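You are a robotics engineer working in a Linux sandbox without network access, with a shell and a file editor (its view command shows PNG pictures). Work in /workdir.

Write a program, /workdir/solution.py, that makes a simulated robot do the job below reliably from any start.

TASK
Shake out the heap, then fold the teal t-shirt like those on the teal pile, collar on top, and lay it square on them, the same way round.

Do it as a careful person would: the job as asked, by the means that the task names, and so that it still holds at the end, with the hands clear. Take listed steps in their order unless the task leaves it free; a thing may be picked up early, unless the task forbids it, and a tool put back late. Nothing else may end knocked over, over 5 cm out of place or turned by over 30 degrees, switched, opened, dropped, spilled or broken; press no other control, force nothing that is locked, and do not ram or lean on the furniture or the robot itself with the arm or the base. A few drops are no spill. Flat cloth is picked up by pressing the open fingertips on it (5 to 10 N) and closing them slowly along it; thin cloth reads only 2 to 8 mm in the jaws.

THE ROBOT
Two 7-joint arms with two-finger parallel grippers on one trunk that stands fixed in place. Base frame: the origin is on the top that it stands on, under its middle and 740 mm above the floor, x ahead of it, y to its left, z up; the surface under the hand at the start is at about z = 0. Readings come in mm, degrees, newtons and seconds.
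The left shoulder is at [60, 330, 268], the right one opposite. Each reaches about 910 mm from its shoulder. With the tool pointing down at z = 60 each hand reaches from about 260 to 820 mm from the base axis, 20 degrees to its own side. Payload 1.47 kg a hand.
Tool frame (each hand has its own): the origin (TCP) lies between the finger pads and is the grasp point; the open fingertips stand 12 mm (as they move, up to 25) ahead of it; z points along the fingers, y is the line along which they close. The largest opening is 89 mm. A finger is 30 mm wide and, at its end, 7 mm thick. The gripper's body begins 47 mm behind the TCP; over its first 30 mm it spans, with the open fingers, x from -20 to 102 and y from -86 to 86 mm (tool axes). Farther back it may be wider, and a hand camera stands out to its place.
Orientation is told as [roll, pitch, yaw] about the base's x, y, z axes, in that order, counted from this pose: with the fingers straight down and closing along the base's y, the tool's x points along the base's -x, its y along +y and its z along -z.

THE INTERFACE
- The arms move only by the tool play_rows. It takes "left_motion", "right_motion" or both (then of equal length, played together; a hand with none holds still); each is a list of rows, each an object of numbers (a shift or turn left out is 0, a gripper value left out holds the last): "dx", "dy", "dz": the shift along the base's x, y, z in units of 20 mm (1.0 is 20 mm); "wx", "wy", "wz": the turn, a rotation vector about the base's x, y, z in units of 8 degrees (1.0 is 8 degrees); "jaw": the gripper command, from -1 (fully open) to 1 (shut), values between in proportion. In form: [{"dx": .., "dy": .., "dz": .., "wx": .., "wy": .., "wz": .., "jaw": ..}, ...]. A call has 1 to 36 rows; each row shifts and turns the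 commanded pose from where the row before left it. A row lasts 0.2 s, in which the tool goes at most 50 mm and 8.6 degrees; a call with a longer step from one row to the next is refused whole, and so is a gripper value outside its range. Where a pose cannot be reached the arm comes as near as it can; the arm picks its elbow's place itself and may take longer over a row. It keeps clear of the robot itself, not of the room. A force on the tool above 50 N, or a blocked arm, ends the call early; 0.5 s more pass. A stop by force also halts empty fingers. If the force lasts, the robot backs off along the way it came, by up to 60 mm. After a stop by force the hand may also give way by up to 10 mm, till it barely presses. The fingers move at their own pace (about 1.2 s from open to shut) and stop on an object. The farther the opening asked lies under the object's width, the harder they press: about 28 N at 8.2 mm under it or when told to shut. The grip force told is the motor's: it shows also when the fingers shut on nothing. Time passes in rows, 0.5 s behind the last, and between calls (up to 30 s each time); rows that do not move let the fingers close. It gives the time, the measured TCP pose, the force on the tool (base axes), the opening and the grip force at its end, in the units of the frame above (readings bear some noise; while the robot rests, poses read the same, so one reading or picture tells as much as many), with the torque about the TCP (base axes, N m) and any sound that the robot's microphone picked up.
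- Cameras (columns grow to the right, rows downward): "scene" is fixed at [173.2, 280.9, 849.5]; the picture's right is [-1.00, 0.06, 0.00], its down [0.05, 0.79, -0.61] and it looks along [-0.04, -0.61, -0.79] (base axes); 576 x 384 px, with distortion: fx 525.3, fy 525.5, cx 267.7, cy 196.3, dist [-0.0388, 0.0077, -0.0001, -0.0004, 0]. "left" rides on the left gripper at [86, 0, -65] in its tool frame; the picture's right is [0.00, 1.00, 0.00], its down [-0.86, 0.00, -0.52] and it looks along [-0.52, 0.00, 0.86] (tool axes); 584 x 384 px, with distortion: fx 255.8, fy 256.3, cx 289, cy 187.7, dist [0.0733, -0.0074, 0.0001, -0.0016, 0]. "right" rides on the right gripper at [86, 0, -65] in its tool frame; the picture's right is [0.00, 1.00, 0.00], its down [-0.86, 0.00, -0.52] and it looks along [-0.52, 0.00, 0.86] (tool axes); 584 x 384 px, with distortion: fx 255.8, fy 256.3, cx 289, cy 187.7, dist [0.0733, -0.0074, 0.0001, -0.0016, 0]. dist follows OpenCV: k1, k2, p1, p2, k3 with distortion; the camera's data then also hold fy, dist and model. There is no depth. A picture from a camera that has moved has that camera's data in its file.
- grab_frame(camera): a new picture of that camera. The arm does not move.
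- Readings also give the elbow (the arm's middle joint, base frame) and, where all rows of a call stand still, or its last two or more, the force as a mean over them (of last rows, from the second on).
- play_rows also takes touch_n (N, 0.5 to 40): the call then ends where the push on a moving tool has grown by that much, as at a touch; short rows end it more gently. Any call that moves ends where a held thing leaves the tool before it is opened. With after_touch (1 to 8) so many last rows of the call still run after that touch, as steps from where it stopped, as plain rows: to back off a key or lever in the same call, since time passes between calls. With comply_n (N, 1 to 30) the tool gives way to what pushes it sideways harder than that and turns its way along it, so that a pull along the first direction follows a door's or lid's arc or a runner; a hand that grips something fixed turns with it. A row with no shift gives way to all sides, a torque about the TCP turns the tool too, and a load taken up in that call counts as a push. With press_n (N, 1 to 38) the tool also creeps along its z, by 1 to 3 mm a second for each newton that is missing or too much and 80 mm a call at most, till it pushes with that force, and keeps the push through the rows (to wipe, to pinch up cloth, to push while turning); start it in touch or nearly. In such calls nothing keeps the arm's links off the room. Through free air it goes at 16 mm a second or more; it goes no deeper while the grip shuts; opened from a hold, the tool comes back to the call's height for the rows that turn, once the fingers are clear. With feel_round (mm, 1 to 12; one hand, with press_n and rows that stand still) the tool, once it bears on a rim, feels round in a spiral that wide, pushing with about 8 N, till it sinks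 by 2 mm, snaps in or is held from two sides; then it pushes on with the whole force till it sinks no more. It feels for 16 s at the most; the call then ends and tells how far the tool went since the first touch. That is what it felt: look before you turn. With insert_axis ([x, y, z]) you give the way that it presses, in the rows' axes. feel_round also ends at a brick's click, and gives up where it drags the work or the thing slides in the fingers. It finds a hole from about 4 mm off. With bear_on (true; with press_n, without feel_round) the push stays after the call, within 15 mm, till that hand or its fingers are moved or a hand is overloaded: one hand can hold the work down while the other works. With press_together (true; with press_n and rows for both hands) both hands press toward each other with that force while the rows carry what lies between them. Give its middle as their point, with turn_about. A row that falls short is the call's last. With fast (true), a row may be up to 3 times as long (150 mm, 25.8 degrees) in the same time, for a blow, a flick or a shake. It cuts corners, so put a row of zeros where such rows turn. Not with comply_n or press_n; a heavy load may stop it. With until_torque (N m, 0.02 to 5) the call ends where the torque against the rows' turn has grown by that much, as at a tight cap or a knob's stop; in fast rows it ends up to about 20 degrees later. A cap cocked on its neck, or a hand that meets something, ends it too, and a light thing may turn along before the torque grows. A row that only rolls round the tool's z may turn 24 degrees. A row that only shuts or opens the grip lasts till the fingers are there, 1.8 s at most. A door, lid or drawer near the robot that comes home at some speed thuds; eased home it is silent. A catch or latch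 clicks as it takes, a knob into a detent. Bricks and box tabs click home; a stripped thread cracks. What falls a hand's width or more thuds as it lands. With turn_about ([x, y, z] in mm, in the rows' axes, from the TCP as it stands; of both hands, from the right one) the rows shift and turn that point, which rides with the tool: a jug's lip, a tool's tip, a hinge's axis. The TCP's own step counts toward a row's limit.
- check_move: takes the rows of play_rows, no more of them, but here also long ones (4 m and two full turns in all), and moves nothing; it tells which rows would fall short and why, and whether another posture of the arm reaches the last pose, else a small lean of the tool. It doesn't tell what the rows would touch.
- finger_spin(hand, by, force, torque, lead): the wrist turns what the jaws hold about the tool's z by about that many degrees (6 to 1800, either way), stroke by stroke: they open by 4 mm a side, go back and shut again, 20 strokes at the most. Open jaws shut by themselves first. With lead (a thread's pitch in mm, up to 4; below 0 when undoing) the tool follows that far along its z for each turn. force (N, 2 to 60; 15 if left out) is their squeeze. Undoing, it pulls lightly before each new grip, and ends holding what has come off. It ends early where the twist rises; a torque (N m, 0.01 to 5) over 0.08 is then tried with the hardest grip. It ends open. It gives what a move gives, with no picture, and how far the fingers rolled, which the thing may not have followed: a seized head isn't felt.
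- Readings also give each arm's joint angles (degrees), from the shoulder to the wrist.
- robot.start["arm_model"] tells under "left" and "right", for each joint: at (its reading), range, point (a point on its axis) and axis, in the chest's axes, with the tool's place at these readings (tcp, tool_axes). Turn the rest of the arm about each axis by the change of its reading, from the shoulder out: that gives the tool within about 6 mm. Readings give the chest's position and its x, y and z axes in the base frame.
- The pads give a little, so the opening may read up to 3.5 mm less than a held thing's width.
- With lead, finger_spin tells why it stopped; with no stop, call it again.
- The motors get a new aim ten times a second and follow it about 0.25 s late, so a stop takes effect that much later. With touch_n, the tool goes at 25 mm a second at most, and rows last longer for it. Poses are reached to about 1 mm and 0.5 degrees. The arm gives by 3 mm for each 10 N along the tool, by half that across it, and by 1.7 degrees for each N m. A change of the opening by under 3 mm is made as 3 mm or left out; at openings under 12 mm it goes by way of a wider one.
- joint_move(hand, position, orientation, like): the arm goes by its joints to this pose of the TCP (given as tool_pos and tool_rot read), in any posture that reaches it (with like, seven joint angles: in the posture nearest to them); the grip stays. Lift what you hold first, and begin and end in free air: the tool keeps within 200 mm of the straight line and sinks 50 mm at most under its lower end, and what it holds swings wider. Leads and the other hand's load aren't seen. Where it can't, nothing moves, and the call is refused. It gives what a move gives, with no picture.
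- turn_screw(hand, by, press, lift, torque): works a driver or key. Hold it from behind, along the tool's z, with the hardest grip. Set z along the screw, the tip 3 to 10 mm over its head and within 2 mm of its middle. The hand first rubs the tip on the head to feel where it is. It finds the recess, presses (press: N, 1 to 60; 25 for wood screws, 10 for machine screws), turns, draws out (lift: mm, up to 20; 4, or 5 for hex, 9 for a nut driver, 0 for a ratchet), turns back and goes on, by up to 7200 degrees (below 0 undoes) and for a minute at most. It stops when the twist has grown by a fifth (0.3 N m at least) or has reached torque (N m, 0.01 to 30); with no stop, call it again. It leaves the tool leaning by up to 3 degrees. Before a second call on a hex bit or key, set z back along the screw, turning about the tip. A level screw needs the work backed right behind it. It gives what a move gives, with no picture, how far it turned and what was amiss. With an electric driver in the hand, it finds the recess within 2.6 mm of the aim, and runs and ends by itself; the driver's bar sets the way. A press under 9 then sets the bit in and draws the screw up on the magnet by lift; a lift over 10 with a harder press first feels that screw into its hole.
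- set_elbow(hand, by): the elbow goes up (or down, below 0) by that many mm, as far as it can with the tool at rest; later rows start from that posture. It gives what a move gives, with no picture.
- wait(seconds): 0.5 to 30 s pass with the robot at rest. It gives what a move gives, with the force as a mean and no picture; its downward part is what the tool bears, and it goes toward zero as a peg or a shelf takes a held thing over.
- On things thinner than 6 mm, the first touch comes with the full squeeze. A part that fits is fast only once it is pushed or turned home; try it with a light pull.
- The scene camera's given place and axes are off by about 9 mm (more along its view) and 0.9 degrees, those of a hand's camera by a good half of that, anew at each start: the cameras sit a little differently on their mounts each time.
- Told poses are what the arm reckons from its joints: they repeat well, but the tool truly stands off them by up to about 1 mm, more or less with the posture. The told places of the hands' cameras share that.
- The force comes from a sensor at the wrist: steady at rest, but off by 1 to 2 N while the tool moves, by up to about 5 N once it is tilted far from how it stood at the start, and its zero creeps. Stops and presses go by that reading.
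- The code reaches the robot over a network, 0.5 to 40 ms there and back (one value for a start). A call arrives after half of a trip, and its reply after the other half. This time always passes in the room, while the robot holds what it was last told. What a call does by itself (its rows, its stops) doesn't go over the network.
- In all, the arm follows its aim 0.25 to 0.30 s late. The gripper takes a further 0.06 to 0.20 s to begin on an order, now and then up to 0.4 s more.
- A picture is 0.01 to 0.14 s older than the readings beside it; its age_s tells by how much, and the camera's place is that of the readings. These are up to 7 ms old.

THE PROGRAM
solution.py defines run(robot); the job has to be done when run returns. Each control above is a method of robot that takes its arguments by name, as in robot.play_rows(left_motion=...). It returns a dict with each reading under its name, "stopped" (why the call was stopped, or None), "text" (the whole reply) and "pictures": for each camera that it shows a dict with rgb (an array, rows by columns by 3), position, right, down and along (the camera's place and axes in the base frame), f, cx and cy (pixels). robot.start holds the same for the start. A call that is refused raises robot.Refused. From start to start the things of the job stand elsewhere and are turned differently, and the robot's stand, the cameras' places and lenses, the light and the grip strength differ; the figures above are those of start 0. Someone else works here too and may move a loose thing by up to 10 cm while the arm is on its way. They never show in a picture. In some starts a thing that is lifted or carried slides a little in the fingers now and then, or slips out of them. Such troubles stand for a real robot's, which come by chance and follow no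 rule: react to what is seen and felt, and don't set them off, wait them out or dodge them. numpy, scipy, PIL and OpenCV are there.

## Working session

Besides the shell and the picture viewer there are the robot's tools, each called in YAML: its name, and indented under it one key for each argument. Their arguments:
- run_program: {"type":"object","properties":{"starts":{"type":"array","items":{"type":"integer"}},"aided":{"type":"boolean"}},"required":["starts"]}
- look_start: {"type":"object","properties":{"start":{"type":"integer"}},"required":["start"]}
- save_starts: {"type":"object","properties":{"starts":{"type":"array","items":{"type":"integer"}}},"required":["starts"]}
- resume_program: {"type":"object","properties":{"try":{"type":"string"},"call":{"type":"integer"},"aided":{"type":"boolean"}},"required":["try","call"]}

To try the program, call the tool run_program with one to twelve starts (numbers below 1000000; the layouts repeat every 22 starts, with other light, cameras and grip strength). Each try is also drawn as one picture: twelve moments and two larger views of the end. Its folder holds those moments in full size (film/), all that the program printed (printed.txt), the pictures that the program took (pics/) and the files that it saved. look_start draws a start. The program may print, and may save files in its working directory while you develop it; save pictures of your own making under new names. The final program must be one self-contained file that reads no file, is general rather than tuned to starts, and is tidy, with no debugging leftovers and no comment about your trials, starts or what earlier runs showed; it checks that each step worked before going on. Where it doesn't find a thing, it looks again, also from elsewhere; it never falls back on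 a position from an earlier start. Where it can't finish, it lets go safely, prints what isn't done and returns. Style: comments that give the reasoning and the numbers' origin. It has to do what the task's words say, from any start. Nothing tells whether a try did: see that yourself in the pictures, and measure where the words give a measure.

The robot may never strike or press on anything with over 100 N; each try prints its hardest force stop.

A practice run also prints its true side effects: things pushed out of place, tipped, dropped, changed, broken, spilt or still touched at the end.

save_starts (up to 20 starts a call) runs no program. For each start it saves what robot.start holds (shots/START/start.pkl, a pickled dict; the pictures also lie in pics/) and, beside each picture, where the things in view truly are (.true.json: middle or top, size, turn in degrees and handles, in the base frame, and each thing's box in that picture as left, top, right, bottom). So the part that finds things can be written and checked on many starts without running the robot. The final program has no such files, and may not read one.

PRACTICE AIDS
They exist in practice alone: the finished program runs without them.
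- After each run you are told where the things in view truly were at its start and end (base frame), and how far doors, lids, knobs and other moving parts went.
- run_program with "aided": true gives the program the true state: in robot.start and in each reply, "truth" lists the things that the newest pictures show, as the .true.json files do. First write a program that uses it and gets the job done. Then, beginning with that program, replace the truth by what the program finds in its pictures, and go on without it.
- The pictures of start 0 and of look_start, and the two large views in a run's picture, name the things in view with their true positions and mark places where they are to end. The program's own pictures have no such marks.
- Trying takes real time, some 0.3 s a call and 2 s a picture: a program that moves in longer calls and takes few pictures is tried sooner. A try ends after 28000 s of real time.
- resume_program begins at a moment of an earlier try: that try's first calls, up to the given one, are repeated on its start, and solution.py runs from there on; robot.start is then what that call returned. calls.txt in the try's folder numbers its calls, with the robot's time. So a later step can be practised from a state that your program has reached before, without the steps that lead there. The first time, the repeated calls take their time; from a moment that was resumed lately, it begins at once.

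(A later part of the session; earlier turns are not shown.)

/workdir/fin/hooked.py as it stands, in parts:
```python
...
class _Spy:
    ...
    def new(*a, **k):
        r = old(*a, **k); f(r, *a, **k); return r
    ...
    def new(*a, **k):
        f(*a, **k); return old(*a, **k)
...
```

```bash
cd /workdir && sed -n 1,140p solution.py
```

```text
"""Shakes out the teal t-shirt, folds it and lays it on the teal pile.

The table is too shallow to spread the shirt out, so gravity does the smoothing: the hands pinch two points, hang the
shirt from them, draw it taut, shake it and lay it down again. Each round looks from above and picks a better pair:

  1. corners of the outline, as long as it isn't known which part of the shirt they are;
  2. once a model of the shirt fits the outline, the hem and then the hem and shoulder of one side, which leaves the
     shirt lying across the table with its collar to the left;
  3. the ends of the line where one side is to be folded under. Laid down to and fro from that hold, the shirt becomes
     a strip as wide as the pile, with both sides underneath and the print on top.

A folded shirt would fall open if two pinches carried it. So the pile is dragged to the strip's hem, the strip is
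folded in half onto it, and the two are pushed back to the pile's place. Whatever doesn't pass its check is done anew.
A towel that lies in the way is parked, and put back at the end.

Lengths are in mm and angles in degrees, in the base frame: x is away from the robot, y to its left.
"""
import collections
import itertools

import cv2
import numpy as np
from scipy import ndimage as ndi
from scipy.optimize import least_squares
from scipy.spatial.transform import Rotation


class Trouble(Exception):
    """A step didn't work; the text says which."""


# ---------------------------------------------------------------------------------------------------------- geometry

UP = np.array([0.0, 0.0, 1.0])
DOWN = np.diag([-1.0, 1.0, -1.0])  # the tool's axes at roll, pitch and yaw 0


def norm(v):
    return np.linalg.norm(v, axis=-1)


def unit(v):
    v = np.asarray(v, float)
    return v / max(norm(v), 1e-9)


def heading(v):
    return np.degrees(np.arctan2(v[1], v[0]))


def way(angle):
    return np.array([np.cos(np.radians(angle)), np.sin(np.radians(angle))])


def wrap(angle):
    return (angle + 180.0) % 360.0 - 180.0


def at(xy, z):
    return np.array([xy[0], xy[1], z], float)


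def turned(rotvec):
    return Rotation.from_rotvec(rotvec, degrees=True).as_matrix()


def rotation(angle):
    c, s = way(angle)
    return np.array([[c, -s], [s, c]])


def along(polygon, step=8.0):
    """Evenly spaced points on a polygon's edge."""
    ring = np.vstack([polygon, polygon[:1]])
    length = np.r_[0, np.cumsum(norm(np.diff(ring, axis=0)))]
    marks = np.arange(0, length[-1], step)
    return np.c_[np.interp(marks, length, ring[:, 0]), np.interp(marks, length, ring[:, 1])]


class Pose:
    """A tool pose: place, yaw and lean.

    The yaw isn't wrapped, so that a path knows which way the wrist winds. The lean is a level vector that says to
    where, and by how many degrees, the fingers swing from straight down.
    """

    def __init__(self, p, yaw, lean=(0.0, 0.0)):
        self.p, self.yaw, self.lean = np.array(p, float), float(yaw), np.array(lean, float)

    @staticmethod
    def of(p, axes, near_yaw):
        z = axes[:, 2]
        lean = unit(z[:2]) * np.degrees(np.arccos(np.clip(-z[2], -1, 1)))
        y = (turned([-lean[1], lean[0], 0]) @ axes)[:, 1]
        return Pose(p, near_yaw + wrap(heading(y) - 90 - near_yaw), lean)

    def axes(self):
        return turned([self.lean[1], -self.lean[0], 0]) @ turned([0, 0, self.yaw]) @ DOWN

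    def but(self, p=None, z=None, lean=None, by=(0, 0, 0)):
        pose = Pose(self.p if p is None else p, self.yaw, self.lean if lean is None else lean)
        if z is not None:
            pose.p[2] = z
        pose.p += by
        return pose

    def back(self, distance):
        return self.but(by=-distance * self.axes()[:, 2])

    def points(self, in_tool):
        return self.p + np.asarray(in_tool, float) @ self.axes().T

    def toward(self, other, s):
        return Pose(self.p + s * (other.p - self.p), self.yaw + s * (other.yaw - self.yaw),
                    self.lean + s * (other.lean - self.lean))


# -------------------------------------------------------------------------------------------------------------- arms

HANDS = ("left", "right")
SIDE = {"left": 1, "right": -1}
OTHER = {"left": "right", "right": "left"}
OPEN = 88.8  # the fingers' largest opening
EMPTY = 1.2  # an opening under this holds nothing; thin cloth reads 2 to 8
MOST_ROWS = 36

# The hand as balls (x, y, z, radius in the tool's axes): fingers, two knuckles, camera, motor, flange and wrist.
BALLS = np.array([[0, 0, -10, 25], [0, 42, -68, 34], [0, -42, -68, 34], [72, 0, -72, 34], [0, 0, -120, 52],
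                  [0, 0, -190, 50], [0, 0, -265, 60.0]])


def hands_apart(a, b):
    centres = [pose.points(BALLS[:, :3]) for pose in (a, b)]
    return (norm(centres[0][:, None] - centres[1]) - BALLS[:, 3] - BALLS[:, 3:]).min()


def jaw(gap):
    return float(np.clip(1 - 2 * gap / OPEN, -1, 1))
```

```bash
cd /workdir && ls runs | tail -60 | tr '\n' ' '; echo; d=$(ls -d runs/*051* | head -1); echo $d; ls $d | head -30; echo; grep -rIl -iE "hardest" runs 2>/dev/null | head; echo ---; grep -rIhoiE "(hardest force stop|force stop)[^.\n]{0,60}" runs 2>/dev/null | sort | uniq -c | sort -rn | head -20
```

```text
043_start18 043_start19 043_start2 043_start21 043_start3 043_start5 043_start7 043_start9 044_start2 045_start11 045_start13 045_start14 045_start15 045_start16 045_start17 045_start2 045_start20 045_start21 045_start4 045_start6 045_start8 046_start27 046_start29 046_start30 046_start31 046_start34 046_start39 046_start41 046_start42 046_start54 046_start62 046_start65 046_start67 047_start31 048_start31 049_start31 050_start101 050_start102 050_start103 050_start104 050_start105 050_start88 050_start90 050_start91 050_start92 050_start94 050_start97 050_start99 051_start111 051_start114 051_start115 051_start117 051_start118 051_start120 051_start122 051_start127 051_start128 051_start129 051_start130 051_start131 
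runs/051_start111
calls.txt
film
film.png
mount.pkl
pics
printed.txt
solution.py

runs/024_start5/log.txt
runs/045_start8/log.txt
runs/045_start20/log.txt
runs/013_start7/log.txt
runs/010_start2/log.txt
runs/024_start7/log.txt
runs/045_start21/log.txt
runs/007_start5/printed.txt
---
```

```bash
cd /workdir && for d in runs/051_*; do echo "== $d $(md5sum < $d/solution.py | cut -c1-8)"; cat $d/printed.txt | head -8; done; ls runs/051_start111/film; python3 - <<'E'
import glob,os
from PIL import Image, ImageDraw
ds=sorted(glob.glob('runs/051_*'))
ims=[]
for d in ds:
    fs=sorted(glob.glob(d+'/film/*.png'))
    ims.append((d.split('start')[1],fs[-1]))
print(ims[:2])
W,H=480,320
S=Image.new('RGB',(W*4,H*3))
for i,(n,f) in enumerate(ims):
    im=Image.open(f).convert('RGB').resize((W,H))
    ImageDraw.Draw(im).text((5,5),n,fill=(255,0,0))
    S.paste(im,((i%4)*W,(i//4)*H))
S.save('dev/final_check_051.png')
E
```

```text
== runs/051_start111 64fb14f4
== runs/051_start114 64fb14f4
== runs/051_start115 64fb14f4
== runs/051_start117 64fb14f4
Trying again, since the shirt doesn't lie square on the pile.
== runs/051_start118 64fb14f4
== runs/051_start120 64fb14f4
== runs/051_start122 64fb14f4
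Trying again, since the shirt doesn't lie smooth on the pile.
== runs/051_start127 64fb14f4
== runs/051_start128 64fb14f4
Trying again, since the shirt doesn't lie smooth on the pile.
== runs/051_start129 64fb14f4
Trying again, since the arms can't make the half fold.
== runs/051_start130 64fb14f4
Trying again, since there's no room to lay the shirt down.
== runs/051_start131 64fb14f4
Trying again, since the shirt doesn't lie square on the pile.
00_0s.png
01_23s.png
02_44s.png
03_70s.png
04_98s.png
05_119s.png
06_156s.png
07_189s.png
08_241s.png
09_300s.png
10_355s.png
11_419s.png
[('111', 'runs/051_start111/film/11_419s.png'), ('114', 'runs/051_start114/film/11_553s.png')]
```

View /workdir/dev/final_check_051.png

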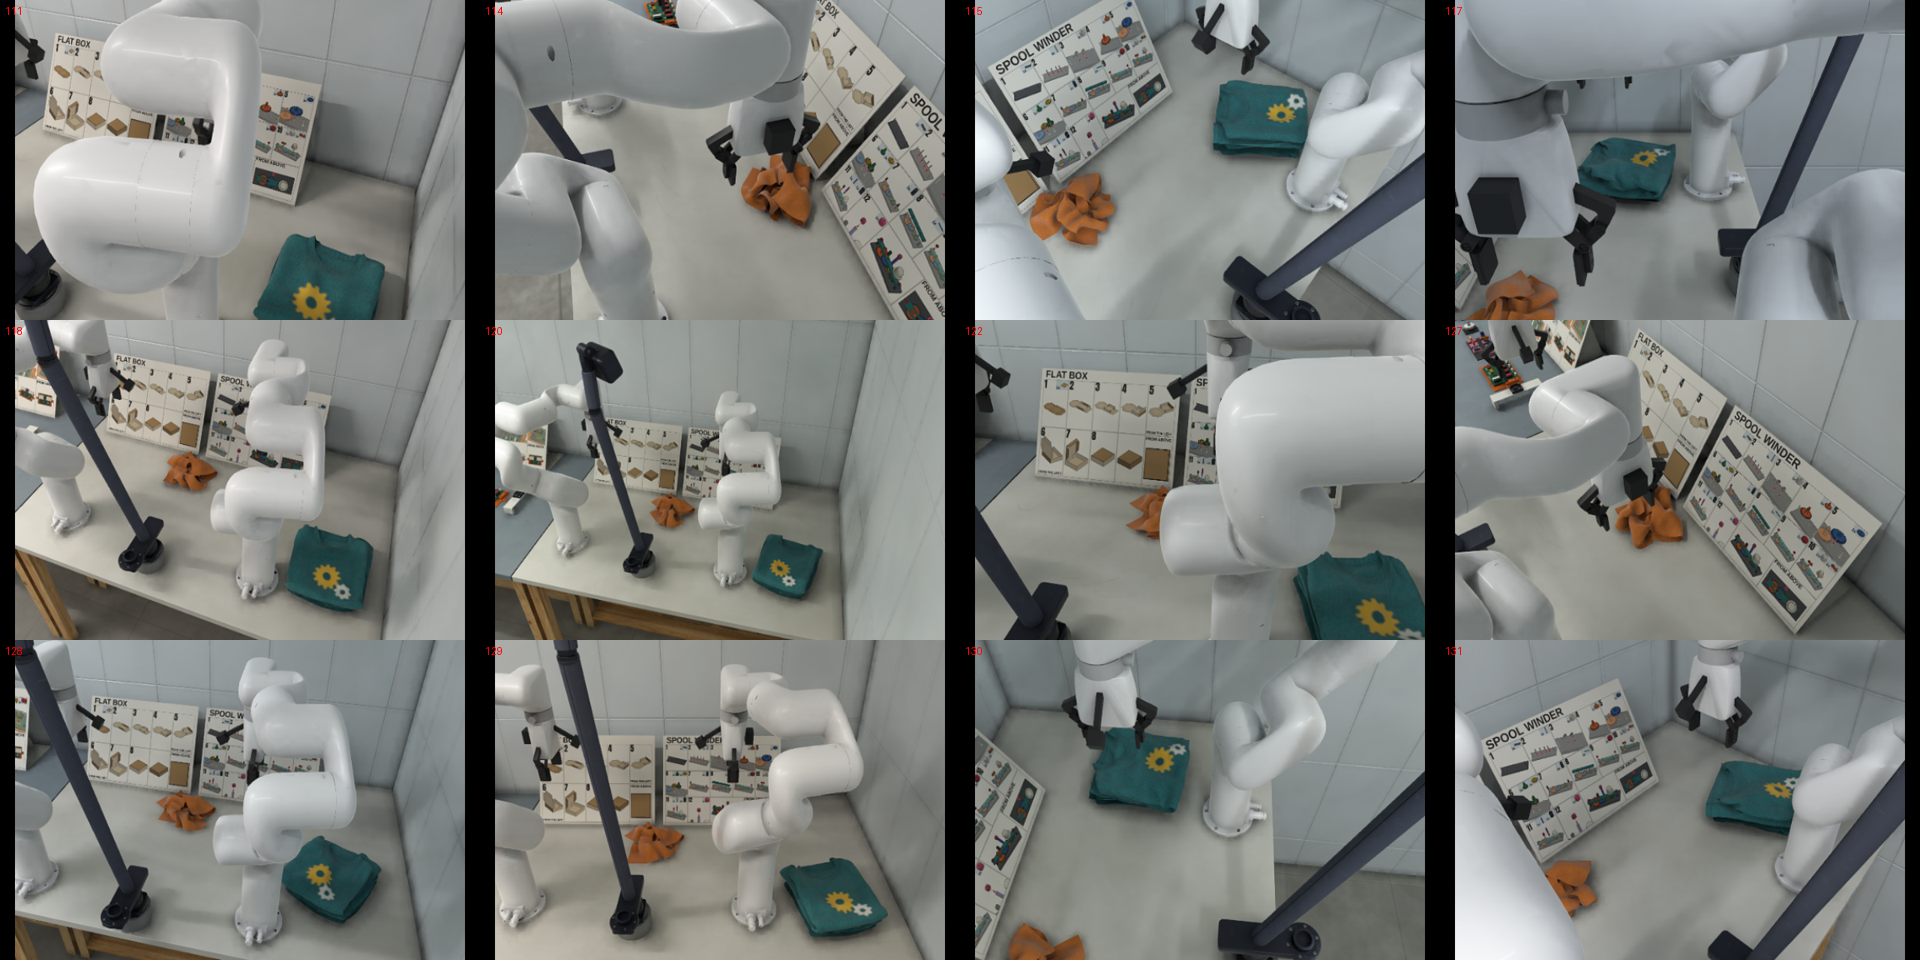

